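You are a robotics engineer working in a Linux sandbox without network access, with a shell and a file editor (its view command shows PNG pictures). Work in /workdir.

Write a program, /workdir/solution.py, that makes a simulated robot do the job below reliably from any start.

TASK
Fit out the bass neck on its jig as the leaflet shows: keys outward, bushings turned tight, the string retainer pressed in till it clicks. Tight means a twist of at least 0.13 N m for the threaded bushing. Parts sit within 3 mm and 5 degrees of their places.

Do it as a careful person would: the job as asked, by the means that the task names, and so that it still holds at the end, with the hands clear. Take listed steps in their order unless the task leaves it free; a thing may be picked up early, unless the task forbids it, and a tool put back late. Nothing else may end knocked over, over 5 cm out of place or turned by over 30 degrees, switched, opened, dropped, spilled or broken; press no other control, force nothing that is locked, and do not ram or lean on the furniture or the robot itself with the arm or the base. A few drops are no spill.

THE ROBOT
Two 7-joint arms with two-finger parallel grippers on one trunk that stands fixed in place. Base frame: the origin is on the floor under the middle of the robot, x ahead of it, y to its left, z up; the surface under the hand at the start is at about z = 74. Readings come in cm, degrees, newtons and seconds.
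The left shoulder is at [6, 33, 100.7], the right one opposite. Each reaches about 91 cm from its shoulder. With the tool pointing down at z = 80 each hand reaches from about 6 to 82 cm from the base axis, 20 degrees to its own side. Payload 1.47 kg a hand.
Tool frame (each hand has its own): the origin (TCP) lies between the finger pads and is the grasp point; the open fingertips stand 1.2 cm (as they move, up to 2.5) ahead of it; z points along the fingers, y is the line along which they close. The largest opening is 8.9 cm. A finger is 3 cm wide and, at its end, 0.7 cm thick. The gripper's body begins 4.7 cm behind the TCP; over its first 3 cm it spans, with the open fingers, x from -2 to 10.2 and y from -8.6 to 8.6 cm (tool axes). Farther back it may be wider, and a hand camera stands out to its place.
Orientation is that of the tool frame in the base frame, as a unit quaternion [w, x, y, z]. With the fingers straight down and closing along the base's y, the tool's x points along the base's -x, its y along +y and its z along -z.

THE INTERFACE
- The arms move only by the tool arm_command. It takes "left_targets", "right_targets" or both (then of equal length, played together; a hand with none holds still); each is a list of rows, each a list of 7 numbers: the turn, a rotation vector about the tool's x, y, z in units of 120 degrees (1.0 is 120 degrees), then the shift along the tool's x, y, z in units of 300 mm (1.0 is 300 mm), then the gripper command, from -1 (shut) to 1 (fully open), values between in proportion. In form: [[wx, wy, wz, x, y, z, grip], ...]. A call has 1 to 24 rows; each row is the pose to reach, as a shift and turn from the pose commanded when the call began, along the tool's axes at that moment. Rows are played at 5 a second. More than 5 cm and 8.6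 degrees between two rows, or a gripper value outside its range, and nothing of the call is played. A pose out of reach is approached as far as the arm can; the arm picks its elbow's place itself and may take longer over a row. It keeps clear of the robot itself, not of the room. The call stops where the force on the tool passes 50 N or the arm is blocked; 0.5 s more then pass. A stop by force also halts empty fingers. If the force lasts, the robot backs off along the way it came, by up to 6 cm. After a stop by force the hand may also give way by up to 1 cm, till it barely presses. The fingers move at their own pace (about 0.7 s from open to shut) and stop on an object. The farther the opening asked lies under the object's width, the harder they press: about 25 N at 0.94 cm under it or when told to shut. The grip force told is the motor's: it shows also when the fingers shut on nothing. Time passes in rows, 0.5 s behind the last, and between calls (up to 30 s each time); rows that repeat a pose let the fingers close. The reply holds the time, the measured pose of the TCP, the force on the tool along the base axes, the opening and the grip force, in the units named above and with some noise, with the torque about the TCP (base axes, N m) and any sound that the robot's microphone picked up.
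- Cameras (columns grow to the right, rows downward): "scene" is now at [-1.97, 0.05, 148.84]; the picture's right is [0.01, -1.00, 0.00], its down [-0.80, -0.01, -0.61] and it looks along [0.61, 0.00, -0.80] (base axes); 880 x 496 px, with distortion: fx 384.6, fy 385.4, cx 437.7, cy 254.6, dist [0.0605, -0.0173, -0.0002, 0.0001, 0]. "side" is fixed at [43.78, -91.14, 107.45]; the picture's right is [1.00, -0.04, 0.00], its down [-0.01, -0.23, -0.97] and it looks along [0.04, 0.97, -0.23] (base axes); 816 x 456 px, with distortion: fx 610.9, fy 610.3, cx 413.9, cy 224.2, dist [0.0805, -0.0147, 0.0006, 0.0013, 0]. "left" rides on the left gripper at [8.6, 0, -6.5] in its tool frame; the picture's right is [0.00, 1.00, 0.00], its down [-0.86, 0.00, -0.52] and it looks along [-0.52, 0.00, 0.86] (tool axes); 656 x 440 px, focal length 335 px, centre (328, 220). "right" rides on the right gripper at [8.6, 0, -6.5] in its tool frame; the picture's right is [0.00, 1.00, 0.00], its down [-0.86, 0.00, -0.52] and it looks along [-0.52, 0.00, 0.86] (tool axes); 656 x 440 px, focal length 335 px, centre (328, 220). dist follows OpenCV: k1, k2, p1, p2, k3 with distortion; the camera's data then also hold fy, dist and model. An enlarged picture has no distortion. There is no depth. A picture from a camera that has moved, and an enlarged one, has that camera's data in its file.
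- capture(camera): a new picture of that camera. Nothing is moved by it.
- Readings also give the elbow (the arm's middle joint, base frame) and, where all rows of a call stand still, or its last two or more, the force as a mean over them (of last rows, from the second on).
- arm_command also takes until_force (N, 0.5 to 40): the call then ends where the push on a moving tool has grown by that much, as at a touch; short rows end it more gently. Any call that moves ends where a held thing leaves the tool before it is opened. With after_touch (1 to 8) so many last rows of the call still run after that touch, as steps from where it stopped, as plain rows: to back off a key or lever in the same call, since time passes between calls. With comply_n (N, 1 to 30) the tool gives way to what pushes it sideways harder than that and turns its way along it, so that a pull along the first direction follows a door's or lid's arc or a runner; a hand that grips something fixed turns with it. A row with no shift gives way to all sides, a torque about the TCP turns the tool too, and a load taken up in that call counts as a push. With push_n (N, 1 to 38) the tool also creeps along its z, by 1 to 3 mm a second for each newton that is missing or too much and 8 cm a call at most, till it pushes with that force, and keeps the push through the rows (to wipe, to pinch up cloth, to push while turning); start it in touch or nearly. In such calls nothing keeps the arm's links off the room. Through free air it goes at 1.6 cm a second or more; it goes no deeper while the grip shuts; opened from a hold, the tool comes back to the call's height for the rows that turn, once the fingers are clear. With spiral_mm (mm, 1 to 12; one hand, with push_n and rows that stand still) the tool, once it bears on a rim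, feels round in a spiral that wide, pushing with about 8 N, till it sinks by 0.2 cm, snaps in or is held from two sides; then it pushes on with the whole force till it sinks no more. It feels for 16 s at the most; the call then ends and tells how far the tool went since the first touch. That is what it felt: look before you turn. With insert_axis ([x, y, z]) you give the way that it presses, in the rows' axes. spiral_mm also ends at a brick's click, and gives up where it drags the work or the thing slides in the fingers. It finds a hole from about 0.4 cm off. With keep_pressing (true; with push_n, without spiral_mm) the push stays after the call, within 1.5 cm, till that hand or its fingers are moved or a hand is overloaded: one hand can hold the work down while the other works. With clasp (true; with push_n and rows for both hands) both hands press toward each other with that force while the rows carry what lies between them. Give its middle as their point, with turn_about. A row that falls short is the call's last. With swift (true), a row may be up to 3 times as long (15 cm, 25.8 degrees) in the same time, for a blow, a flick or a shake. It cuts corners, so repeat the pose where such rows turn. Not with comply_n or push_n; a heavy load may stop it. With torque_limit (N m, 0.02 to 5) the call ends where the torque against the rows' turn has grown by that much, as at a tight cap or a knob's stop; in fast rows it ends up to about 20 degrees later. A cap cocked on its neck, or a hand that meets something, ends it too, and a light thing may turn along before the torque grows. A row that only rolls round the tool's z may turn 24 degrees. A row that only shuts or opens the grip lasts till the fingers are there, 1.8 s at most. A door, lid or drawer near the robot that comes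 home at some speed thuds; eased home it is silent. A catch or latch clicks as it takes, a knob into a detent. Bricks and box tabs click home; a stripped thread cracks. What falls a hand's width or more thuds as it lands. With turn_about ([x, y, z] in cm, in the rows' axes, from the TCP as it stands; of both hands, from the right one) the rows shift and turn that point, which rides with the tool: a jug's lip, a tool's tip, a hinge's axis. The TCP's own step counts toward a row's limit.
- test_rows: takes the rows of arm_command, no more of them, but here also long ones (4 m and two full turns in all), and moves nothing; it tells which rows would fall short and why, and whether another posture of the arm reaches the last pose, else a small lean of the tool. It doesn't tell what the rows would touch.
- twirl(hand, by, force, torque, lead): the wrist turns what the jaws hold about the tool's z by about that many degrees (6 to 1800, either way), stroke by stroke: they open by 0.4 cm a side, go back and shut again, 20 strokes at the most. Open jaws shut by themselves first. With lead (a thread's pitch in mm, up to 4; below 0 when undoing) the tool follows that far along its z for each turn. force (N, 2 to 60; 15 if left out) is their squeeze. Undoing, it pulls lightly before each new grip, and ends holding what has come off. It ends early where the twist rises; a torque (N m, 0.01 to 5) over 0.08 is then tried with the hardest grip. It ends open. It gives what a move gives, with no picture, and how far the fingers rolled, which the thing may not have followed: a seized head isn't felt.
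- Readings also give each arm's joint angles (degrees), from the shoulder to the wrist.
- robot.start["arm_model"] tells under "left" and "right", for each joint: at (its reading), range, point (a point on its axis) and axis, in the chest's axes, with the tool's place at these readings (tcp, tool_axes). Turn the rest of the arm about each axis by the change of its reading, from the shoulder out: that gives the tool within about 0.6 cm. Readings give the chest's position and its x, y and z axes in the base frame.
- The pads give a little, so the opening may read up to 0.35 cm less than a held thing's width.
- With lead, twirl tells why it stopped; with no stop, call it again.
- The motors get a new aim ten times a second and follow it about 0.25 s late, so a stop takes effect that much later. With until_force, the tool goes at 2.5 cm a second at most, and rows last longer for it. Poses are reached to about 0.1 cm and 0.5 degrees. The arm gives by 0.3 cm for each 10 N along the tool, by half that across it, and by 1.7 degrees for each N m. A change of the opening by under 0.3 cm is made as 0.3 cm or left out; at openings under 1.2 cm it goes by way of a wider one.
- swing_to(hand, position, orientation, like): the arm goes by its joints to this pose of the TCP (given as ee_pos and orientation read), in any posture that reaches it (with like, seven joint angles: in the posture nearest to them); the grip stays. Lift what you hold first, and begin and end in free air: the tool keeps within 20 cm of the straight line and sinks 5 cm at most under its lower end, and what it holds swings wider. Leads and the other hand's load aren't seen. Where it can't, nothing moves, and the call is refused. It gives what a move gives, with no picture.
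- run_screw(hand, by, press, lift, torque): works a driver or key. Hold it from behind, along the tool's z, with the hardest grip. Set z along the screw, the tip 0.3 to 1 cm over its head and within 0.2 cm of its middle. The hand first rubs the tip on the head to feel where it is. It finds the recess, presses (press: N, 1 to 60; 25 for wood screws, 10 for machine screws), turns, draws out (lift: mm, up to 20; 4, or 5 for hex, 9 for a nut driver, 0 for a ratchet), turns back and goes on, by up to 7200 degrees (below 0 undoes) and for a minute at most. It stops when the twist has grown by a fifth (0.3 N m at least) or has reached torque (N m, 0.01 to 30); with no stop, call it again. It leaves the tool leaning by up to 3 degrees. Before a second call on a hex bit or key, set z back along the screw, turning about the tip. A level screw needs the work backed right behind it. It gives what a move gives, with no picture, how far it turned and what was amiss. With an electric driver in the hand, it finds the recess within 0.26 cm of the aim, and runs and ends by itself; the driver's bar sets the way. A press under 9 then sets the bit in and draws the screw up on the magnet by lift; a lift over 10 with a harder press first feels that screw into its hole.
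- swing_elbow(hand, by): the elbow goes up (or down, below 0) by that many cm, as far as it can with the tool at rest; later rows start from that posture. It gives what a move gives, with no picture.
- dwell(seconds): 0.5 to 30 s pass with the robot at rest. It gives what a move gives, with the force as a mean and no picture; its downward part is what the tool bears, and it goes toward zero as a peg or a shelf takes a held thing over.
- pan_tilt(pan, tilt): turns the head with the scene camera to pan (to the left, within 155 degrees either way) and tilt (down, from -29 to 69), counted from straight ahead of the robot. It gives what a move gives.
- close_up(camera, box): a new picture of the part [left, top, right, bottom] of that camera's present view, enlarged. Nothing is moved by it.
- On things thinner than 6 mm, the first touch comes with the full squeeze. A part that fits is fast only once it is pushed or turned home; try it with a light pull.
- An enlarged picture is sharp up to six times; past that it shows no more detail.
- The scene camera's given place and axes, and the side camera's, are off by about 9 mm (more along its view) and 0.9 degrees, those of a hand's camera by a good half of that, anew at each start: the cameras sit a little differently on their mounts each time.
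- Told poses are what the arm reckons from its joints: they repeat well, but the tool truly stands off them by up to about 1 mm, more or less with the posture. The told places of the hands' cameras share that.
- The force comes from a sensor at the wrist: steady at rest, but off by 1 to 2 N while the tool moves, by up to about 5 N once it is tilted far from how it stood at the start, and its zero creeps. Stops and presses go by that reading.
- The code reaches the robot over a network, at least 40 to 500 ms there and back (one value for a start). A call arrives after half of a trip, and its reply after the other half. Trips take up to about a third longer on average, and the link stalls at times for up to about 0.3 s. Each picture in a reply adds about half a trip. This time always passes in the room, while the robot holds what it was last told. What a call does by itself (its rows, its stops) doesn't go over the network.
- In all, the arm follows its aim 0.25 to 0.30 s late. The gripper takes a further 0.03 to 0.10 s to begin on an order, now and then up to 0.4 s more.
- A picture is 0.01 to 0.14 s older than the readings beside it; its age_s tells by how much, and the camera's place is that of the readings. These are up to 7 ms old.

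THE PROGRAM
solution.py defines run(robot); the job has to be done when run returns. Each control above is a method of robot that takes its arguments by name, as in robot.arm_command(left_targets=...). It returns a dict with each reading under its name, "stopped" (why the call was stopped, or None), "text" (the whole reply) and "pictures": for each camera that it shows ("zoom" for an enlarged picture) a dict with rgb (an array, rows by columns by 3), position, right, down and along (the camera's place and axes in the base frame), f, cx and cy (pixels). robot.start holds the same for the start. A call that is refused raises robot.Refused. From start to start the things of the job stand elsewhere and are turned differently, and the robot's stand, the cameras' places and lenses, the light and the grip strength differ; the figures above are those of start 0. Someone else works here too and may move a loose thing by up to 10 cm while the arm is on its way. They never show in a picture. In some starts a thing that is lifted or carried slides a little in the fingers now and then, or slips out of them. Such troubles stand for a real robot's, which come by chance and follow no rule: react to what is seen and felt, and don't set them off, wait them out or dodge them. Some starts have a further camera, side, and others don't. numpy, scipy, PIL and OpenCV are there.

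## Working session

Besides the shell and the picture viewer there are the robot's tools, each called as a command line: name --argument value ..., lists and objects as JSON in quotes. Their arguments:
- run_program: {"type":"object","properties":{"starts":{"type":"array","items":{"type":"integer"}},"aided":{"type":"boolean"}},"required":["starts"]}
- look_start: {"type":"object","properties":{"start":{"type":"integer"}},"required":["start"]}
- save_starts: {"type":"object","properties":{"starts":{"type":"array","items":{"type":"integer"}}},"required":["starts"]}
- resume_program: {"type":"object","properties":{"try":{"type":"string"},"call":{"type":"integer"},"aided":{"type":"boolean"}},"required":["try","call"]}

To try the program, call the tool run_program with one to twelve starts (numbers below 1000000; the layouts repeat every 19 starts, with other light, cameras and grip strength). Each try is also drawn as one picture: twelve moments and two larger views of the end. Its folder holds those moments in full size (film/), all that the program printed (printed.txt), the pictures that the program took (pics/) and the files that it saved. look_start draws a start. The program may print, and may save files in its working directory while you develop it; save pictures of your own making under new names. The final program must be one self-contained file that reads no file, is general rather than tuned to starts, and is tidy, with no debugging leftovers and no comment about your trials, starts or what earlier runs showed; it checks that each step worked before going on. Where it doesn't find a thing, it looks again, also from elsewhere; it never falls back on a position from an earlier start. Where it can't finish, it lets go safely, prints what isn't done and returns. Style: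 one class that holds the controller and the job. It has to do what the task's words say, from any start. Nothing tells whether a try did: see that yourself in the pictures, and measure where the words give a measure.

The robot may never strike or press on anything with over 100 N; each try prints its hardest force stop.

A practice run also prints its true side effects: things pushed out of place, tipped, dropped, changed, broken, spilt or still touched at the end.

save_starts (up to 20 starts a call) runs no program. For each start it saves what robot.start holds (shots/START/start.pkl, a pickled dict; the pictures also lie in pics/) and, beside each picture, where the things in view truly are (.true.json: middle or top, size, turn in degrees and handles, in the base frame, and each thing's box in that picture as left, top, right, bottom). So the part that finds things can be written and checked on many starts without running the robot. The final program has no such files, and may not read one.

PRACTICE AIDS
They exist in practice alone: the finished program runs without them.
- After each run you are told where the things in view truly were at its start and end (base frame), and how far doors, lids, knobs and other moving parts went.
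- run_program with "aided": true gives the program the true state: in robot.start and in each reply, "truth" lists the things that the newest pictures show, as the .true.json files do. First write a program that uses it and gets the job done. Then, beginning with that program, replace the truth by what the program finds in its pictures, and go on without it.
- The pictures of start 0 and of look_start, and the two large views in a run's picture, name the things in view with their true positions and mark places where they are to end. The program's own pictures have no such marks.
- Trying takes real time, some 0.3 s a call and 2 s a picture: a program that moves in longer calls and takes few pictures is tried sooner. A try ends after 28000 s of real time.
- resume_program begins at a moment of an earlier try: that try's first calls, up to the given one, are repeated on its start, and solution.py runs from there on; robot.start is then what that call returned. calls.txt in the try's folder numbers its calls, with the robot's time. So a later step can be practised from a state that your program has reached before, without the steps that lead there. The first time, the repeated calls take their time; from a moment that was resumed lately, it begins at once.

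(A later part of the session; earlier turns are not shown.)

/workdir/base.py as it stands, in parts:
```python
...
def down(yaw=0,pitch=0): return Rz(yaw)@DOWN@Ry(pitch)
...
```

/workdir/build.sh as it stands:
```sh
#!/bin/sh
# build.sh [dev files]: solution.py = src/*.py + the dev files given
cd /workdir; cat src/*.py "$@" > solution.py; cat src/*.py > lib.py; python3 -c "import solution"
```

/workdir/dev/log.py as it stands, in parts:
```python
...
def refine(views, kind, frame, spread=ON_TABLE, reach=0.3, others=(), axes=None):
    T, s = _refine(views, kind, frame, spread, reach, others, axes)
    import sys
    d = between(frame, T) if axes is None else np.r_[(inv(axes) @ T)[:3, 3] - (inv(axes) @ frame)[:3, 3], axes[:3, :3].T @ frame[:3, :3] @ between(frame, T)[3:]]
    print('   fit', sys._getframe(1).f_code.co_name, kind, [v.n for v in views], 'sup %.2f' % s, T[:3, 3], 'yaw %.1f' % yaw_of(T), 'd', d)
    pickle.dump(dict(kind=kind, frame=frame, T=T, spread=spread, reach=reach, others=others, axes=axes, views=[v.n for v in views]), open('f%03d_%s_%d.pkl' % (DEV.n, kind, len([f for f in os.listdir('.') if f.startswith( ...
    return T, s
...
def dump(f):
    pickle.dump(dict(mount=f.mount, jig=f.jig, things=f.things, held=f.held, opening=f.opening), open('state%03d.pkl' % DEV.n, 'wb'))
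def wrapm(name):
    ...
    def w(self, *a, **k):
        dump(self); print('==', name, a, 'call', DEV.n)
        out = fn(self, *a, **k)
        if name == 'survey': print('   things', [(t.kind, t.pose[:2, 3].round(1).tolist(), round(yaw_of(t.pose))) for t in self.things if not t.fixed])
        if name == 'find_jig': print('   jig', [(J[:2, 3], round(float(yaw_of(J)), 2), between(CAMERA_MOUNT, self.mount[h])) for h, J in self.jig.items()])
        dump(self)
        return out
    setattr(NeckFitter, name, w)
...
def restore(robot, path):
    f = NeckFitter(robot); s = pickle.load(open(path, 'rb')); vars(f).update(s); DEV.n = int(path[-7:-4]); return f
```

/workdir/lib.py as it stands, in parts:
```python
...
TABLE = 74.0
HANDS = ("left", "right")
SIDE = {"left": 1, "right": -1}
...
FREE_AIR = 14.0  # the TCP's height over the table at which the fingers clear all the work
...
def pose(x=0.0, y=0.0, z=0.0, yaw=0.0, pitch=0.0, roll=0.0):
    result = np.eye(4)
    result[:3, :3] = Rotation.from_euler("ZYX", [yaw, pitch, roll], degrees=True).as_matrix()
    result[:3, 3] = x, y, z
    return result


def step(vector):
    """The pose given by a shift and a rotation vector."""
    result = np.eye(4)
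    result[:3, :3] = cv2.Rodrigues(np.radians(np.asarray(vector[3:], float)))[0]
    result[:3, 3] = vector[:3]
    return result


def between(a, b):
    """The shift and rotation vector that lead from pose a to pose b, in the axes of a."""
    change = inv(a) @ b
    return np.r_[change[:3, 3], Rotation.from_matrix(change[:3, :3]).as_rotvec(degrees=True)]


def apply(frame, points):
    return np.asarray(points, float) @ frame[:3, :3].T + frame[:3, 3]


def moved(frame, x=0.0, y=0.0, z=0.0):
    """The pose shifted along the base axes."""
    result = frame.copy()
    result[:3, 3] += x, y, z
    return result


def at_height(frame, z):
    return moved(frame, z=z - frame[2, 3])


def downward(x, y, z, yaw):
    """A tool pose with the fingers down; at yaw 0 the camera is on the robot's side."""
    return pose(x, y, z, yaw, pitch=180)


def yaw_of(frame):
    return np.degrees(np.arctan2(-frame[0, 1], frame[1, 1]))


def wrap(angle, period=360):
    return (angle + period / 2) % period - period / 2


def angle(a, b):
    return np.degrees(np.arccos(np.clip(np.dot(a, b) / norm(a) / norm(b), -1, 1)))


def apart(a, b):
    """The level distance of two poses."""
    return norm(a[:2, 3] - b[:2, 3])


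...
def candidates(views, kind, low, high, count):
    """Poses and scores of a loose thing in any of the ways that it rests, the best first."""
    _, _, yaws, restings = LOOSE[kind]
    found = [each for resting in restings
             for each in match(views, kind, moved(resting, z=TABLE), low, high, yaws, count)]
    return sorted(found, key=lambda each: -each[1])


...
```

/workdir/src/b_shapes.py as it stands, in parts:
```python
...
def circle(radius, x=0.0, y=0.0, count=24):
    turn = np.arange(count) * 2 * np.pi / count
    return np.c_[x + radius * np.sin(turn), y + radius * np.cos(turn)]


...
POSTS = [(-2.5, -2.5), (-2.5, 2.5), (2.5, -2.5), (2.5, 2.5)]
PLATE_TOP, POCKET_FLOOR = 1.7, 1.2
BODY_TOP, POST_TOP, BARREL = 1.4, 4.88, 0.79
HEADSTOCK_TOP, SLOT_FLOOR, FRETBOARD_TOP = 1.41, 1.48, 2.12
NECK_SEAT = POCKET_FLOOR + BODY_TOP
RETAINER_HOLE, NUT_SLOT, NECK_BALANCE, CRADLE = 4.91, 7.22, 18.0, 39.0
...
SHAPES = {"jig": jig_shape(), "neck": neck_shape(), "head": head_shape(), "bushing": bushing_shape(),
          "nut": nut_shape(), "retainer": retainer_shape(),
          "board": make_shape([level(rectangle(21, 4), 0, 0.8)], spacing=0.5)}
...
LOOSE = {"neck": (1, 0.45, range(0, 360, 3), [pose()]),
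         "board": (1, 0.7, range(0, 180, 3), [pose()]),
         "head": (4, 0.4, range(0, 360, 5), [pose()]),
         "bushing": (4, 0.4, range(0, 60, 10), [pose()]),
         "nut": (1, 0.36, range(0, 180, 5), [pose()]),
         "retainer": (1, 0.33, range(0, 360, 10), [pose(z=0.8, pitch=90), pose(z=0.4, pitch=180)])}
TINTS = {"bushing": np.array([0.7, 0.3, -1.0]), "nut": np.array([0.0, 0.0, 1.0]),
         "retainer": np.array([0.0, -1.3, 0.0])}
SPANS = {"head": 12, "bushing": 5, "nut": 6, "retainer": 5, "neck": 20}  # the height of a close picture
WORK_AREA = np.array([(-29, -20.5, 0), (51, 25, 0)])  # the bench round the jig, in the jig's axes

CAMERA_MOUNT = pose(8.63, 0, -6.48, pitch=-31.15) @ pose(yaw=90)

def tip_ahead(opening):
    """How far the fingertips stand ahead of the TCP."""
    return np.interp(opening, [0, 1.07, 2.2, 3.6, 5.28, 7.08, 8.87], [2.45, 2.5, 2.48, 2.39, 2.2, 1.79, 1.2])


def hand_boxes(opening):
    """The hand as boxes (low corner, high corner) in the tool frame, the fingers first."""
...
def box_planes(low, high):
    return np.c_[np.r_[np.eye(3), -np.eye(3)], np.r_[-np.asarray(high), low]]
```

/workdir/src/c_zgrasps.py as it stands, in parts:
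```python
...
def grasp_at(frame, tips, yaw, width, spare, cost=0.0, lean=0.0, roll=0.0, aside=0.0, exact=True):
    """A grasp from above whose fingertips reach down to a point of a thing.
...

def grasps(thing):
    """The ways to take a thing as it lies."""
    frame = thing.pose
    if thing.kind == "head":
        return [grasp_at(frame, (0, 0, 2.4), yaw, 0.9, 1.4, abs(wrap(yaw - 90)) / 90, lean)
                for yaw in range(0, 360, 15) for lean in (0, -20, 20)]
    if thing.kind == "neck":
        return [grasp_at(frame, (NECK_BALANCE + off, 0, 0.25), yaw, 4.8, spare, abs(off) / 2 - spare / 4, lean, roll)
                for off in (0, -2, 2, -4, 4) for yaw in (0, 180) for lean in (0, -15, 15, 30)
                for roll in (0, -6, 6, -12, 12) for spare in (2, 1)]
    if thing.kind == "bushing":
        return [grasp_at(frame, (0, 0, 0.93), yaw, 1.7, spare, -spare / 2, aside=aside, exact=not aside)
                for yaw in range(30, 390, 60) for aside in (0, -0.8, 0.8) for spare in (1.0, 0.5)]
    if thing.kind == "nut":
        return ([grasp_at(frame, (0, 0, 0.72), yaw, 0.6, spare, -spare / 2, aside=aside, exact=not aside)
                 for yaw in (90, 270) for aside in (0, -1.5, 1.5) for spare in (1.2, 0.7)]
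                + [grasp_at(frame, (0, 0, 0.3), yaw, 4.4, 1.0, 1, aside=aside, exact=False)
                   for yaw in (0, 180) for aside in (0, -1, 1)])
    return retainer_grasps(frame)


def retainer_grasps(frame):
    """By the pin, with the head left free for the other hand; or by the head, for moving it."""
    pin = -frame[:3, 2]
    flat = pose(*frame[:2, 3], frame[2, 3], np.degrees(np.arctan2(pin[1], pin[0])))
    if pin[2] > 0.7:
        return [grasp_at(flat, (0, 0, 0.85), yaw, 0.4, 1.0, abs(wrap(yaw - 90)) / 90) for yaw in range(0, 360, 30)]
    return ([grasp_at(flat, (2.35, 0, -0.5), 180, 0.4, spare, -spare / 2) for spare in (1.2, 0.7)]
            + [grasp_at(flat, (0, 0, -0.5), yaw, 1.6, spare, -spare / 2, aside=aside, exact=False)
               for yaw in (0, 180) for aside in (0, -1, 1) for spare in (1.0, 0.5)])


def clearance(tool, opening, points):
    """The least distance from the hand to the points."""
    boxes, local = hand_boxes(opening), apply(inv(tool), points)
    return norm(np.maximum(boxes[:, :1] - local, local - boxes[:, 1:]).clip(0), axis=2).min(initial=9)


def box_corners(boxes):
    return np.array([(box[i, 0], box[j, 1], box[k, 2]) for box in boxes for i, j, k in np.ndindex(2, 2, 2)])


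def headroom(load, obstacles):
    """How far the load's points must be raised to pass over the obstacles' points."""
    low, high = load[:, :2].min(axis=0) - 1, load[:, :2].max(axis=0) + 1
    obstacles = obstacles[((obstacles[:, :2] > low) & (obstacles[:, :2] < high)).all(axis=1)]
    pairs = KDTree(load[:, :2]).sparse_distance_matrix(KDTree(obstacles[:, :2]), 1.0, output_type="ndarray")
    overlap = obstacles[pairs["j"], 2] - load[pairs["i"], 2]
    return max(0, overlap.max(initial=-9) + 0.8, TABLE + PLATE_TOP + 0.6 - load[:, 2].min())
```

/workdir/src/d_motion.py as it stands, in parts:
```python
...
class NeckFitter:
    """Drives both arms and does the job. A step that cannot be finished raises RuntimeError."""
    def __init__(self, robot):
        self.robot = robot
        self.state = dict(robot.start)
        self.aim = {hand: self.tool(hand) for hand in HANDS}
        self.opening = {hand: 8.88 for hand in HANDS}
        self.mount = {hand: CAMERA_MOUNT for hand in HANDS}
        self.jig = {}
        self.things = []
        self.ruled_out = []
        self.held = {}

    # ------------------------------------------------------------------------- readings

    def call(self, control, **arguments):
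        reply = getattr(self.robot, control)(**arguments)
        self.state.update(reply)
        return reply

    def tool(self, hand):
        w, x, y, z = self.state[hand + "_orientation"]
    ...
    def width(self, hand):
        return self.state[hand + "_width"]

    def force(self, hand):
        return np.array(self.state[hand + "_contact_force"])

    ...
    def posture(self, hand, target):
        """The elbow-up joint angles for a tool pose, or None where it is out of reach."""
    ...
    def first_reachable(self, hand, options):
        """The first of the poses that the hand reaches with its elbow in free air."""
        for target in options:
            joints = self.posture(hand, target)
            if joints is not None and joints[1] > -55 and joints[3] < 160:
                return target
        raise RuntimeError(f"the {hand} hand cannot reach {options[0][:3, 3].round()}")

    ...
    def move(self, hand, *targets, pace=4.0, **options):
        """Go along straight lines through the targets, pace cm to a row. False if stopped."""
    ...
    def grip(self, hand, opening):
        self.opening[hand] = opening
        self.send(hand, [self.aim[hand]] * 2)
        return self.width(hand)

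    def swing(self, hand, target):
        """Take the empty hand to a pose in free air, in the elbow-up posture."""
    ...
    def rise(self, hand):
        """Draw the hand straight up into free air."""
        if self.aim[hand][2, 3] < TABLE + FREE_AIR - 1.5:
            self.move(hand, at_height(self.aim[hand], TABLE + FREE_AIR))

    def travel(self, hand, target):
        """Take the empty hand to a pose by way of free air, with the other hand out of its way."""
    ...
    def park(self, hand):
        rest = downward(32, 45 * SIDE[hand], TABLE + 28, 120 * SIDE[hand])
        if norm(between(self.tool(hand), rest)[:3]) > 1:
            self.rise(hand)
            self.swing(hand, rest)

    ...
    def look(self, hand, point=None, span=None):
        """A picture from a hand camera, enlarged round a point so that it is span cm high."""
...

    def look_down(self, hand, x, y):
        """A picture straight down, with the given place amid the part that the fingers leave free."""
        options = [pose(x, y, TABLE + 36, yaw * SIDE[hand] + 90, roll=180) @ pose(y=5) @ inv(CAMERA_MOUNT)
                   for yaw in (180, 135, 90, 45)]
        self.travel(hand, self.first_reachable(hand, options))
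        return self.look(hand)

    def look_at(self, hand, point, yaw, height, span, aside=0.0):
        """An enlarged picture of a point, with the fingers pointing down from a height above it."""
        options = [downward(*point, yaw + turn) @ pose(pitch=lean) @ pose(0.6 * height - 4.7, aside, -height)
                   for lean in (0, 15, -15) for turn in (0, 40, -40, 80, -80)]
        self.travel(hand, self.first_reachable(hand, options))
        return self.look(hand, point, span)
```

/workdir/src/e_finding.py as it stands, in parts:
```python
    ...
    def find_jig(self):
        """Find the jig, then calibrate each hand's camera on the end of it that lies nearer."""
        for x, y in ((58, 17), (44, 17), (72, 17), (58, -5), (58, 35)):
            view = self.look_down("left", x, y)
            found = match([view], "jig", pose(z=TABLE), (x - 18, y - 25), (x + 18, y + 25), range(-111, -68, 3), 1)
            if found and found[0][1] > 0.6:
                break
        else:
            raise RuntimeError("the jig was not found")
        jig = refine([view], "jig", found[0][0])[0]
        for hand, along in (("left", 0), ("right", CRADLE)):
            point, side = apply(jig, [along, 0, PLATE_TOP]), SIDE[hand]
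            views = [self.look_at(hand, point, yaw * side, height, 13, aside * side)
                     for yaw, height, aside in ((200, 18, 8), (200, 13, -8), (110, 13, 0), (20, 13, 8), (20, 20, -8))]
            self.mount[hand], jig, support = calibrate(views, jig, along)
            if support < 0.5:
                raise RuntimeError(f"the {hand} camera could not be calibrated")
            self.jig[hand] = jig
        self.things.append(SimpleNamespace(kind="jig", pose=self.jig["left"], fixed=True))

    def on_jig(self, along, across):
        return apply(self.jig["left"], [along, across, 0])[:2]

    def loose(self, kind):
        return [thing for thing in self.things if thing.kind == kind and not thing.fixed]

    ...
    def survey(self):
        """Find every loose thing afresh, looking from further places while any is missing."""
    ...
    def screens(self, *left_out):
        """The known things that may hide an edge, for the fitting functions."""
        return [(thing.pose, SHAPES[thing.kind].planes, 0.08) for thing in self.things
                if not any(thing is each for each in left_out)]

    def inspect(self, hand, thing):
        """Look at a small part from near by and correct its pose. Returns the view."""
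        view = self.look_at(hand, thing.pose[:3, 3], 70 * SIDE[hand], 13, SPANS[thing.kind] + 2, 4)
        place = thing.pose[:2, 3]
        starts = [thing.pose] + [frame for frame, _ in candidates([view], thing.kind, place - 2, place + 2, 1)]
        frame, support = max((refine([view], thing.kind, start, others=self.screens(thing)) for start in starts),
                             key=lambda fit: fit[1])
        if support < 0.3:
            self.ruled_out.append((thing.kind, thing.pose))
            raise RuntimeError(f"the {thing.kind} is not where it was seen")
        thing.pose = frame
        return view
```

View /tmp/a.png

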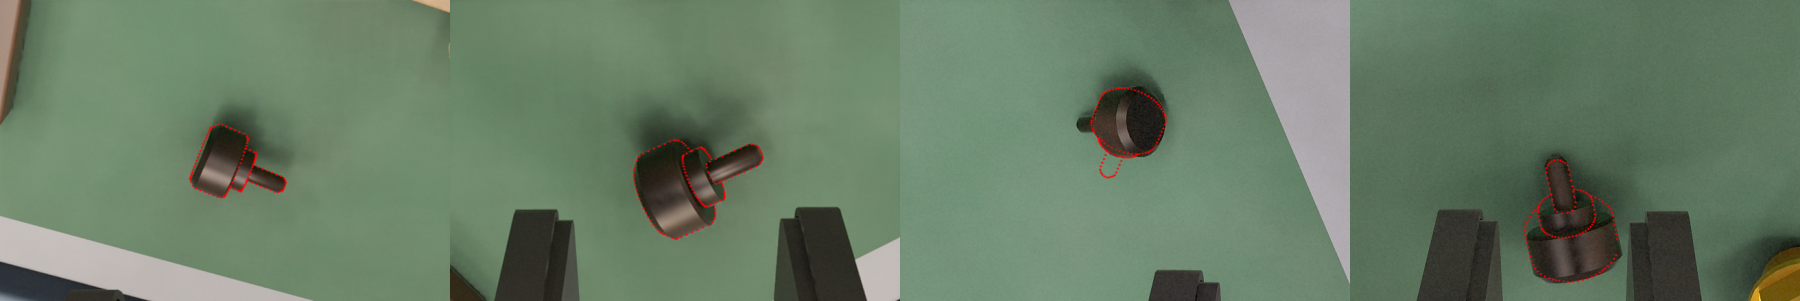

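```bash
cd /workdir; python3 - <<'EOF'
def sub(p,a,b):
    s=open(p).read(); assert a in s,(p,a); open(p,'w').write(s.replace(a,b))
def cut(p,a,b,new):
    s=open(p).read(); i=s.index(a); j=s.index(b,i) if b else len(s); open(p,'w').write(s[:i]+new+s[j:])
sub('src/b_shapes.py','''range(0, 360, 10), [pose(z=0.8, pitch=90), pose(z=0.4, pitch=180)])}''','''range(0, 360, 10),
                      [pose(z=0.8, pitch=90), pose(z=0.4, pitch=180), pose(z=0.88, pitch=62)])}''')
p='src/c_zgrasps.py'
sub(p,'(0, 0, 0.93), yaw, 1.7','(0, 0, 1.0), yaw, 1.7')
sub(p,'(0, 0, 0.72), yaw, 0.6','(0, 0, 0.75), yaw, 0.6')
cut(p,'    return ([grasp_at(flat, (2.35','def clearance','''    by_pin = [grasp_at(flat, (2.35, 0, -0.5), 180, 0.4, spare, -spare / 2) for spare in (1.2, 0.7)]
    by_head = [grasp_at(flat, (0, 0, -0.5), yaw, 1.6, spare, -spare / 2, lean, aside=aside, exact=False)
               for yaw in (0, 180) for aside in (0, -1, 1) for lean in (0, -15, 15) for spare in (1.0, 0.5)]
    return by_head + (by_pin if abs(pin[2]) < 0.2 else [])


''')
cut(p,'def clearance','def headroom','''def box_corners(boxes):
    return np.array([(box[i, 0], box[j, 1], box[k, 2]) for box in boxes for i, j, k in np.ndindex(2, 2, 2)])


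def clearance(tool, opening, points):
    """The least distance from the hand to the points; zero where the hand meets the table."""
    boxes, local = hand_boxes(opening), apply(inv(tool), points)
    if apply(tool, box_corners(boxes))[:, 2].min() < TABLE + 0.1:
        return 0.0
    return norm(np.maximum(boxes[:, :1] - local, local - boxes[:, 1:]).clip(0), axis=2).min(initial=9)


def way_out(points, obstacles):
    """The least level shift that frees a thing's points from under the obstacles' points."""
    tree = KDTree(obstacles[obstacles[:, 2] > points[:, 2].min() + 1.3, :2])
    shifts = np.vstack([(0, 0), *(circle(radius, count=12) for radius in (0.7, 1.4, 2.1, 2.8))])
    return max(shifts, key=lambda shift: min(tree.query(points[:, :2] + shift)[0].min(), 0.5) - 0.05 * norm(shift))


''')
p='src/d_motion.py'
sub(p,'''        reply = getattr(self.robot, control)(**arguments)
''','''        try:
            reply = getattr(self.robot, control)(**arguments)
        except self.robot.Refused as refusal:
            raise RuntimeError(f"{control} was refused: {refusal}") from refusal
''')
sub(p,'''        self.held = {}
''','''        self.held = {}
        self.fitted = {}
''')
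cut(p,'    def look_down','    def look_at','''    def look_down(self, hand, x, y, span=None):
        """A picture straight down: enlarged round the place, or a wide one with the fingers to one side."""
        height, aside = (25, 0) if span else (36, 5)
        options = [pose(x, y, TABLE + height, yaw * SIDE[hand] + 90, roll=180 + tilt) @ pose(y=aside) @ inv(CAMERA_MOUNT)
                   for tilt in (0, 15) for yaw in (180, 135, 90, 45, 0)]
        self.travel(hand, self.first_reachable(hand, options))
        return self.look(hand, *([(x, y, TABLE + 1), span] if span else []))

''')
cut('src/e_finding.py','    def inspect',None,'''    def inspect(self, hand, thing):
        """Look at a small part from straight above and correct its pose. Returns the view."""
        kind, place, others = thing.kind, thing.pose[:2, 3], self.screens(thing)
        view = self.look_down(hand, *place, SPANS[kind] + 2)

        def best_fit(starts, reach):
            return max((refine([view], kind, start, (1, 1, 0, 0, 0, 20), reach, others) for start in starts),
                       key=lambda fit: fit[1])

        frame, support = best_fit([thing.pose, *(each for each, _ in candidates([view], kind, place - 2, place + 2, 1))], 0.3)
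        if support < 0.8:
            frame, support = best_fit([frame, *(pose(*place + shift, TABLE, yaw) @ resting for resting in LOOSE[kind][3]
                                                for yaw in range(0, 360, 30) for shift in circle(0.5, count=4))], 0.5)
        if support < 0.45:
            self.ruled_out.append((kind, thing.pose))
            raise RuntimeError(f"the {kind} is not where it was seen")
        thing.pose = frame
        return view

''')
EOF
cat > src/f_handling.py <<'EOF'
    # -------------------------------------------------------------------------- planning

    def obstacles(self, *left_out):
        """Points on all known things, and on a fence round the work area that stands for the rest."""
        (left, near, _), (right, far, _) = WORK_AREA
        rails = [np.linspace(a, b, 60) for z in (3, 6, 9) for a, b in (
            ((left - 5, near, z), (left - 5, far, z)), ((right + 5, near, z), (right + 5, far, z)),
            ((left, far + z / 2, z), (right, far + z / 2, z)))]
        return np.vstack([apply(self.jig["left"], np.vstack(rails)),
                          *(points_of(thing) for thing in self.things if not any(thing is each for each in left_out))])

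    def wrist_roll(self, hand, tool):
        """The last joint's angle at a pose; None unless the hand also reaches the free air above it."""
        postures = [self.posture(hand, target) for target in (tool, at_height(tool, TABLE + FREE_AIR))]
        if all(joints is not None and abs(joints[6]) < 150 for joints in postures):
            return postures[0][6]
        return None

    def choose_grasp(self, hands, thing, goals, exact=True, frame=None):
        """The best grasp with which a hand can take the thing and bring it to one of the goals.

        The thing lies at the frame if one is given. The grasp names its hand and its goal; it is
        None where there is no way.
        """
        frame = thing.pose if frame is None else frame
        obstacles = self.obstacles(thing)
        options = [grasp for grasp in grasps(thing.kind, frame) if grasp.exact or not exact]
        for grasp in options:
            near = obstacles[norm(obstacles[:, :2] - grasp.tool[:2, 3], axis=1) < 14]
            grasp.room = clearance(grasp.tool, grasp.opening, near)
            grasp.cost += 4 * max(0, 0.6 - grasp.room)
        for grasp in sorted((each for each in options if each.room > 0.08), key=lambda each: each.cost):
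            for hand in hands:
                first = self.wrist_roll(hand, grasp.tool)
                if first is None:
                    continue
                ends = [(goal, goal @ inv(frame) @ grasp.tool) for goal in goals or [frame]]
                ends = [(goal, self.wrist_roll(hand, tool)) for goal, tool in ends
                        if exact or clearance(tool, grasp.opening, obstacles) > 0.08]
                ends = [(goal, abs(roll - first) + abs(roll)) for goal, roll in ends if roll is not None]
                if ends:
                    grasp.hand, grasp.goal = hand, min(ends, key=lambda end: end[1])[0]
                    return grasp
        return None

    def free_places(self, thing):
        """Groups of poses on the open bench, between the hands, where the thing could rest; the best first."""
        obstacles = KDTree(np.r_[self.obstacles(thing), seated_heads(self.jig["left"])][:, :2])
        places = [self.on_jig(along, across) for along in range(0, 30, 2) for across in (-15, -13, -11, -9, 9, 11)]
        needed = 7 if thing.kind == "head" else 4.5
        places.sort(key=lambda place: abs(place[1] - 2) / 30 + place[0] / 60 - min(obstacles.query(place)[0], needed))
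        restings = [moved(LOOSE[thing.kind][3][0], z=TABLE), moved(thing.pose, *-thing.pose[:3, 3] * [1, 1, 0])]
        return [[pose(*place, 0, turn) @ resting for turn in range(0, 360, 45)]
                for resting in restings for place in places[:6:2]]

    # -------------------------------------------------------------------------- handling

    def take(self, thing, grasp, views):
        """Check the thing's pose from over the grasp, grip it and lift it clear."""
        hand, hold, others = grasp.hand, inv(thing.pose) @ grasp.tool, self.screens(thing)
        self.opening[hand] = grasp.opening
        self.travel(hand, moved(grasp.tool, z=4))
        view = self.look(hand, apply(grasp.tool, [0, 0, 2]), SPANS[thing.kind])
        frame, _ = refine([*views, view], thing.kind, thing.pose, reach=0.25, others=others)
        thing.pose, support = refine([view], thing.kind, frame, reach=0.1, others=others)
        if support < 0.45:
            raise RuntimeError(f"the {thing.kind} has moved")
        if not self.move(hand, thing.pose @ hold, until_force=5):
            raise RuntimeError(f"the fingers met something over the {thing.kind}")
        self.grip(hand, 0)
        self.held[hand] = SimpleNamespace(thing=thing, width=grasp.width, pose=inv(hold), origin=thing.pose)
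        self.check_hold(hand)
        shift, start = way_out(points_of(thing), self.obstacles(thing)), self.aim[hand]
        sideways = [moved(start, z=0.15), moved(start, *shift, 0.15)] if shift.any() else []
        self.move(hand, *sideways, moved(start, *shift, 1.2), pace=1)
        self.check_hold(hand)

    def check_hold(self, hand):
        held = self.held[hand]
        if not -0.3 < self.width(hand) - held.width < 0.25:
            raise RuntimeError(f"the {held.thing.kind} is not properly in the fingers")

    def sight_held(self, hand):
        """Measure how the held thing sits in the fingers. Returns the view."""
        self.check_hold(hand)
        held = self.held[hand]
        kind = held.thing.kind
        view = self.look(hand, apply(self.tool(hand), [1, 0, 2.5]), SPANS[kind])
        expected, pads = view.tool @ held.pose, view.tool @ pose(z=2)
        frame, support = refine([view], kind, expected, (0.1, 0.1, 0, 0, 0, 2), 0.15, axes=pads)
        slipped = refine([view], kind, expected, (0.4, 0.1, 0.4, 1, 8, 8), 0.4, axes=pads)
        if slipped[1] > support + 0.08:
            frame, support = slipped
        if support < 0.3:
            raise RuntimeError(f"the {kind} has slipped in the fingers")
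        held.pose, held.thing.pose = inv(view.tool) @ frame, frame
        return view

    def carry(self, hand, goal):
        """Bring the held thing to a pose, just high enough to clear what lies on the way."""
        held, start = self.held[hand], self.aim[hand]
        target = goal @ inv(held.pose)
        joints, now = self.posture(hand, target), self.state[hand + "_joint angles"]
        if joints is None:
            raise RuntimeError(f"the {hand} hand cannot bring the {held.thing.kind} to its place")
        turn = SIDE[hand] * (joints[6] - now[6] - joints[0] + now[0])
        turn += wrap(yaw_of(target) - yaw_of(start) - turn)
        shift, lean = target[:3, 3] - start[:3, 3], between(start, pose(yaw=-turn) @ target)[3:]
        count = int(np.ceil(max(norm(shift) / 2.5, (abs(turn) + norm(lean)) / 7, 1)))
        path = []
        for share in np.arange(count + 1) / count:
            frame = pose(yaw=share * turn) @ start @ step([0, 0, 0, *share * lean])
            path.append(moved(frame, *(start[:3, 3] + share * shift - frame[:3, 3])))
        load = np.r_[apply(held.pose, SHAPES[held.thing.kind].points), box_corners(hand_boxes(held.width))]
        obstacles = self.obstacles(held.thing)
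        lifts = [headroom(apply(frame, load), obstacles) for frame in path]
        lifts = [max(lift - 1.5 * max(0, abs(i - k) - 1) for k, lift in enumerate(lifts)) for i in range(len(path))]
        if not self.move(hand, *(moved(frame, z=lift) for frame, lift in zip(path, lifts)), target, pace=3):
            raise RuntimeError(f"the {held.thing.kind} met something on its way")
        self.check_hold(hand)

    def lower(self, hand, goal, start, force=4):
        """Lower the held thing from a height over its goal till it touches. Returns its height then."""
        held = self.held[hand]
        target = goal @ inv(held.pose)
        self.move(hand, moved(target, z=start), pace=1.5)
        self.move(hand, moved(target, z=-0.4), pace=0.25, until_force=force)
        self.check_hold(hand)
        return (self.tool(hand) @ held.pose)[2, 3] - goal[2, 3]

    def release(self, hand, spare=1.0):
        """Open the fingers a little. Returns the thing."""
        held = self.held.pop(hand)
        held.thing.pose = self.tool(hand) @ held.pose
        self.grip(hand, self.width(hand) + spare)
        return held.thing

    def put_down(self, hand, place):
        self.carry(hand, moved(place, z=1.2))
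        self.lower(hand, place, 0.6)
        self.release(hand)
        self.rise(hand)

    def insert(self, hand, base, seat, rim, entered, force=4):
        """Put the held thing into its seat on a base, trying round about while it lands on the rim.

        Rim and entered are the thing's heights over the seat when it lies on the rim and when it is
        surely in. Returns the seated pose.
        """
        for offset in [(0, 0), (0, 0), *circle(0.05, count=6), *circle(0.1, count=8)]:
            view = self.sight_held(hand)
            goal = refine([view], base.kind, base.pose, (0.1, 0.1, 0, 0, 0, 0.2), 0.15, self.screens(base))[0] @ seat
            if self.lower(hand, moved(goal, *offset), rim + 0.3, force) < entered:
                return goal
        raise RuntimeError(f"the {self.held[hand].thing.kind} did not go in")

    def press(self, point, force):
        """Press on a point with the shut left fingertips. Returns how far over the point they stay."""
        tool = downward(*point, 180) @ pose(z=-tip_ahead(0))
        if apart(self.aim["left"], tool) > 3:
            self.travel("left", at_height(tool, TABLE + FREE_AIR))
        self.move("left", at_height(self.aim["left"], max(self.aim["left"][2, 3], tool[2, 3] + 2.5)))
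        self.grip("left", 0)
        self.move("left", moved(tool, z=2.5), moved(tool, z=1.2))
        self.move("left", moved(tool, z=-0.3 - force / 25), pace=0.12, until_force=force)
        height = self.tool("left")[2, 3] - tool[2, 3] + max(0, self.force("left")[2]) * 0.03
        self.move("left", moved(tool, z=3))
        return height

    def move_into_the_open(self, thing, hand, goals):
        """Set a thing down, with either hand, where the given hand can take it on to one of the goals."""
        def plan(hands):
            for group in self.free_places(thing):
                places = [place for place in group if self.choose_grasp([hand], thing, goals, frame=place)]
                grasp = places and self.choose_grasp(hands, thing, places, exact=False)
                if grasp:
                    return grasp
            raise RuntimeError(f"neither hand can get at the {thing.kind}")

        helper = plan(HANDS).hand
        view = self.inspect(helper, thing)
        grasp = plan([helper])
        self.take(thing, grasp, [view])
        self.sight_held(helper)
        self.put_down(helper, grasp.goal)

    def fetch(self, hand, thing, goals):
        """Have a hand take a loose part that it can bring to one of the goals. Returns that goal."""
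        for _ in range(3):
            if thing.kind == "retainer" or self.choose_grasp([hand], thing, goals):
                view = self.inspect(hand, thing)
                grasp = self.choose_grasp([hand], thing, goals)
                if grasp:
                    self.take(thing, grasp, [view])
                    return grasp.goal
            self.move_into_the_open(thing, hand, goals)
        raise RuntimeError(f"the {hand} hand cannot get at the {thing.kind}")

    def hand_over(self):
        """Pass the retainer from the right hand, which has its pin, to the left hand."""
        held = self.held["right"]
        thing, turn = held.thing, angle(-held.pose[:3, 2], [0, 0, 1])
        place = np.clip(self.jig["left"][0, 3] - 10, 45, 56), 0, TABLE + 10 + turn / 15
        giving = downward(*place, 90) @ pose(pitch=-turn / 2) @ pose(*-held.pose[:3, 3])
        self.rise("right")
        self.swing("right", giving)
        self.check_hold("right")
        thing.pose = self.tool("right") @ held.pose

        def taking():
            return moved(giving, *thing.pose[:3, 3] - giving[:3, 3]) @ pose(0, 0, 0, 180, -turn) @ pose(z=-2.35)

        self.grip("left", 3.4)
        self.swing("left", taking() @ pose(0, 3, -7))
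        views = [self.look("left", thing.pose[:3, 3], 5)]
        self.move("left", taking() @ pose(z=-2.5))
        views.append(self.look("left", thing.pose[:3, 3], 5))
        fingers = [(self.tool("right"), [box_planes(*box) for box in hand_boxes(held.width)], 0.08)]
        thing.pose, support = refine(views, "retainer", thing.pose, (0.3, 0.3, 0.3, 4, 4, 4), 0.4, fingers)
        self.move("left", taking(), until_force=4)
        self.grip("left", 0)
        self.held["left"] = SimpleNamespace(thing=thing, width=1.6, pose=inv(self.tool("left")) @ thing.pose, origin=None)
        self.check_hold("left")
        self.release("right", 2)
        self.move("right", self.aim["right"] @ pose(z=-6))
        self.park("right")

EOF
cat > src/g_job.py <<'EOF'
    # --------------------------------------------------------------------------- the job

    def nearest(self, kind, goal):
        if not self.loose(kind):
            raise RuntimeError(f"no {kind} was found")
        return min(self.loose(kind), key=lambda each: apart(each.pose, goal))

    def fit_head(self, x, y):
        """Put a machine head into a pocket, its key pointing away from the jig's middle line."""
        jig, seat = self.fitted["jig"], head_seat(x, y)
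        goal = jig.pose @ seat
        head = self.nearest("head", goal @ pose(y=-3))
        space = KDTree(apply(goal, SHAPES["head"].points)[:, :2])
        for thing in self.things:
            if not thing.fixed and thing is not head and thing.kind not in ("neck", "board"):
                if space.query(points_of(thing)[:, :2])[0].min() < 1:
                    self.move_into_the_open(thing, "right" if thing.kind == "retainer" else "left", [])
        self.fetch("left", head, [goal])
        self.carry("left", moved(goal, z=1.4))
        self.insert("left", jig, seat, PLATE_TOP - POCKET_FLOOR, 0.3)
        self.release("left").pose = goal
        return head

    def fit_neck(self):
        """Lower the neck over the posts, with its heel in the cradle."""
        seat = pose(z=NECK_SEAT)
        neck = self.nearest("neck", seat)
        grasp = self.choose_grasp(HANDS, neck, [self.jig["left"] @ seat])
        if grasp is None:
            raise RuntimeError("neither hand can get at the neck")
        hand = grasp.hand
        goal = self.jig[hand] @ seat
        self.take(neck, grasp, [])
        self.sight_held(hand)
        if abs(wrap(yaw_of(neck.pose) - yaw_of(goal))) > 25:
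            pivot = apply(goal, [NECK_BALANCE, -5, 4.5])
            for frame in (neck.pose, goal):
                self.carry(hand, moved(frame, *pivot - apply(frame, [NECK_BALANCE, 0, 0])))
        self.carry(hand, moved(goal, z=4.5))
        self.sight_held(hand)
        self.lower(hand, goal, 4.2)
        self.release(hand).pose = self.jig["left"] @ seat
        self.rise(hand)
        self.opening["left"] = 8.88
        self.grip("left", 8.88)
        views = [self.look_at("left", apply(neck.pose, [0, 0, HEADSTOCK_TOP]), yaw, 13, 14) for yaw in (90, 180)]
        refine(views, "neck", neck.pose, (0.3, 0.3, 0.3, 2, 2, 1), others=self.screens(neck))
        print("neck height", self.press(apply(neck.pose, [0, 0, HEADSTOCK_TOP]), 10))
        return neck

    def fit_bushing(self, x, y):
        """Put a bushing over a post and turn it tight."""
        neck, seat = self.fitted["neck"], pose(x, y, HEADSTOCK_TOP - BARREL)
        bushing = self.nearest("bushing", neck.pose)
        goal = self.fetch("left", bushing, [neck.pose @ seat @ pose(yaw=turn) for turn in range(0, 360, 60)])
        rim = POST_TOP - BODY_TOP - seat[2, 3]
        self.carry("left", moved(goal, z=rim + 0.9))
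        goal = self.insert("left", neck, inv(neck.pose) @ goal, rim, 1.5, 8)
        self.release("left")
        self.move("left", downward(*apply(goal, [0, 0, 1.6]), yaw_of(self.aim["left"])) @ pose(z=-tip_ahead(1.7)))
        view = self.look("left", goal[:3, 3], 6)
        refine([view], "bushing", moved(goal, z=0.57), (0.05, 0.05, 0.5, 0, 0, 5), 0.3, self.screens(bushing))
        for _ in range(4):
            reply = self.call("twirl", hand="left", by=1800, force=15, torque=0.19, lead=0.9)
            if reply["stopped"]:
                break
        self.aim["left"], self.opening["left"] = self.tool("left"), self.width("left")
        view = self.look("left", goal[:3, 3], 6)
        goal = pose(*goal[:3, 3], yaw_of(view.tool) + 30)
        bushing.pose, _ = refine([view], "bushing", goal, (0.05, 0.05, 0.5, 0, 0, 5), 0.3, self.screens(bushing))
        return bushing

    def fit_nut(self):
        """Put the nut into its slot and press it down."""
        neck = self.fitted["neck"]
        nut = self.nearest("nut", neck.pose)
        goal = self.fetch("left", nut, [neck.pose @ pose(NUT_SLOT, 0, SLOT_FLOOR, turn) for turn in (0, 180)])
        self.carry("left", moved(goal, z=1.6))
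        goal = self.insert("left", neck, inv(neck.pose) @ goal, FRETBOARD_TOP - SLOT_FLOOR, 0.35)
        self.release("left").pose = goal
        print("nut height", self.press(apply(goal, [0, 0, 1.2]), 10))
        return nut

    def fit_retainer(self):
        """Start the retainer's pin in the small hole and press it home."""
        neck = self.fitted["neck"]
        retainer = self.nearest("retainer", neck.pose)
        self.fetch("right", retainer, [])
        self.hand_over()
        self.sight_held("left")
        held = self.held["left"]
        place = apply(neck.pose, [RETAINER_HOLE, 0, HEADSTOCK_TOP + 0.7])
        goal = pose(*place, yaw_of(downward(0, 0, 0, 180) @ held.pose))
        self.swing("left", at_height(goal @ inv(held.pose), TABLE + FREE_AIR))
        self.move("left", moved(goal, z=1.7) @ inv(held.pose))
        view = self.sight_held("left")
        goal = refine([view], "neck", neck.pose, (0.1, 0.1, 0, 0, 0, 0.2), 0.15, self.screens(neck))[0] @ inv(neck.pose) @ goal
        print("height", self.lower("left", goal, 1.2))
        self.sight_held("left")
        print("height", self.lower("left", goal, 1.2, 10))
        self.sight_held("left")
        self.release("left", 0.6)
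        self.look("left", place, 5)
        print("retainer height", self.press(place + [0, 0, 0.4], 32))
        self.look("left", place, 5)
        return retainer

    def let_go(self):
        """Put down whatever the hands still hold, and raise them."""
        for hand in HANDS:
            held = self.held.get(hand)
            if held and self.width(hand) > 0.2:
                self.put_down(hand, held.origin)
            self.held.pop(hand, None)
            self.grip(hand, max(self.width(hand), 1) + 1)
            self.rise(hand)

    def attempt(self, name, step, *arguments):
        """Do a step; after trouble, let go, look round afresh and try again."""
        for _ in range(4):
            try:
                self.fitted[name] = step(*arguments)
                self.fitted[name].fixed = True
                return
            except RuntimeError as trouble:
                print(f"{name}: {trouble}")
                self.let_go()
                self.survey()
        raise RuntimeError(name)

    def work(self):
        self.find_jig()
        self.survey()
        for number, place in enumerate(POSTS, 1):
            self.attempt(f"head {number}", self.fit_head, *place)
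        self.attempt("neck", self.fit_neck)
        for number, place in enumerate(POSTS, 1):
            self.attempt(f"bushing {number}", self.fit_bushing, *place)
        self.attempt("nut", self.fit_nut)
        self.attempt("retainer", self.fit_retainer)


def run(robot):
    NeckFitter(robot).work()

EOF
python3 - <<'EOF'
def sub(p,a,b):
    s=open(p).read(); assert a in s,(p,a); open(p,'w').write(s.replace(a,b))
sub('src/c_zgrasps.py','''def grasps(thing):
    """The ways to take a thing as it lies."""
    frame = thing.pose
''','''def grasps(kind, frame):
    """The ways to take a thing that lies at the frame."""
''')
s=open('src/c_zgrasps.py').read().replace('thing.kind ==','kind =='); open('src/c_zgrasps.py','w').write(s)
sub('src/b_shapes.py','''CAMERA_MOUNT =''','''

def points_of(thing):
    return apply(thing.pose, SHAPES[thing.kind].points)


def head_seat(x, y):
    return pose(x, y, POCKET_FLOOR, 0 if y < 0 else 180)


def seated_heads(jig):
    """Points on the four machine heads as they are to sit in the jig."""
    return np.vstack([apply(jig @ head_seat(x, y), SHAPES["head"].points) for x, y in POSTS])


CAMERA_MOUNT =''')
sub('src/b_shapes.py',"axes\n\n\n\ndef points_of","axes\n\n\ndef points_of")
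sub('src/e_finding.py','''        self.things.append(SimpleNamespace(kind="jig", pose=self.jig["left"], fixed=True))
''','''        self.fitted["jig"] = SimpleNamespace(kind="jig", pose=self.jig["left"], fixed=True)
        self.things = [self.fitted["jig"]]
''')
sub('dev/log.py','opening=f.opening)','opening=f.opening, fitted=f.fitted)')
sub('dev/log.py',"""        dump(self)
        return out""","""        return out""")
EOF
cat > dev/x1.py <<'EOF'

def dev_run(robot):
    f = restore(robot, '/workdir/runs/008_start0/state133.pkl')
    f.fitted = {t.kind: t for t in f.things if t.fixed}
    f.fitted['neck'].pose = f.jig['left'] @ pose(z=NECK_SEAT)
    f.attempt('retainer', f.fit_retainer)
    f.attempt('nut', f.fit_nut)
EOF
cat > lg <<'EOF'
#!/bin/sh
# lg RUN[:start] [from-pattern] : compact log
R=$(echo $1 | cut -d: -f1); S=$(echo $1: | cut -d: -f2); [ -z "$S" ] && S='*'
cat /workdir/runs/$(printf %03d $R)_start$S/log.txt | sed -n "/${2:-.}/,\$p" | grep -v "swing<travel\|swing<park\|<rise\|genexpr\|move<travel" | sed 's/ arm_c//; s/ q \[.*\] M \[[^]]*\]//; s/stopped in row \([0-9]*\) ([a-z]* hand): /r\1 /; s/until_force/uf/; s/  */ /g; s/-0\. /0 /g; s/ 0\. / 0 /g' | cut -c1-${3:-200}
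EOF
chmod +x lg; ./build.sh dev/log.py dev/x1.py
```

```text
(no output)
```

resume_program --try "008_start0" --call 133

```text
start 0: the program ran to its end; ended at 368 s after 93 calls; force stops 1, the hardest at 57 N; side effects: none; picture: runs/013_start0/film.png
truly, at the start (base frame, cm): machine head middle [61.9, 34.4, 76.4], turned -137.0 degrees; machine head middle [63.5, 19.8, 76.4], turned -17.0 degrees; machine head middle [44.7, 5.8, 76.4], turned 143.0 degrees; machine head middle [39.4, 27.0, 76.4], turned -82.0 degrees; bass neck middle [69.1, -11.1, 75.0], turned -92.0 degrees; bone nut middle [46.7, 12.8, 74.6], turned -101.0 degrees; threaded bushing middle [37.8, -20.2, 74.8], turned 78.0 degrees; threaded bushing middle [48.6, -16.7, 74.8], turned -25.0 degrees; threaded bushing middle [47.4, -6.8, 74.8], turned 141.0 degrees; threaded bushing middle [38.5, -2.5, 74.8], turned -157.0 degrees; string retainer middle [50.7, -32.2, 74.8], turned -6.0 degrees; bushing board middle [43.3, -22.5, 74.9], turned -90.0 degrees; power lead middle [47.5, -46.2, 74.2]; power plug middle [58.7, -44.1, 74.5], turned 90.0 degrees; burnt valve middle [45.8, 54.0, 79.2], turned -90.0 degrees
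truly, at the end (base frame, cm): machine head middle [60.9, 18.5, 77.6], turned 90.0 degrees; machine head middle [51.7, 18.5, 77.6], turned -90.0 degrees; machine head middle [51.7, 13.5, 77.6], turned -90.0 degrees; machine head middle [60.9, 13.5, 77.6], turned 90.0 degrees; bass neck middle [56.4, -2.3, 77.6], turned -90.0 degrees; bone nut middle [56.6, 8.7, 78.7], turned -90.0 degrees; threaded bushing middle [37.8, -20.2, 74.8], turned 78.0 degrees; threaded bushing middle [48.6, -16.7, 74.8], turned -25.0 degrees; threaded bushing middle [47.4, -6.8, 74.8], turned 141.0 degrees; threaded bushing middle [38.5, -2.5, 74.8], turned -157.0 degrees; string retainer middle [56.4, 11.0, 78.1], turned -134.0 degrees; power lead middle [47.5, -46.2, 74.2]; patch lead middle [47.3, -54.7, 74.3]; bushing board middle [43.3, -22.5, 74.9], turned -90.0 degrees; power lead middle [47.5, -63.4, 74.2]; leaflet middle [88.3, -12.0, 87.3], turned -87.0 degrees
real 83s retainer: the retainer has moved|height 0.17056985278284742|height 0.18056485692260082|retainer height 0.13500000000000112|nut height 0.007999999999994883
```

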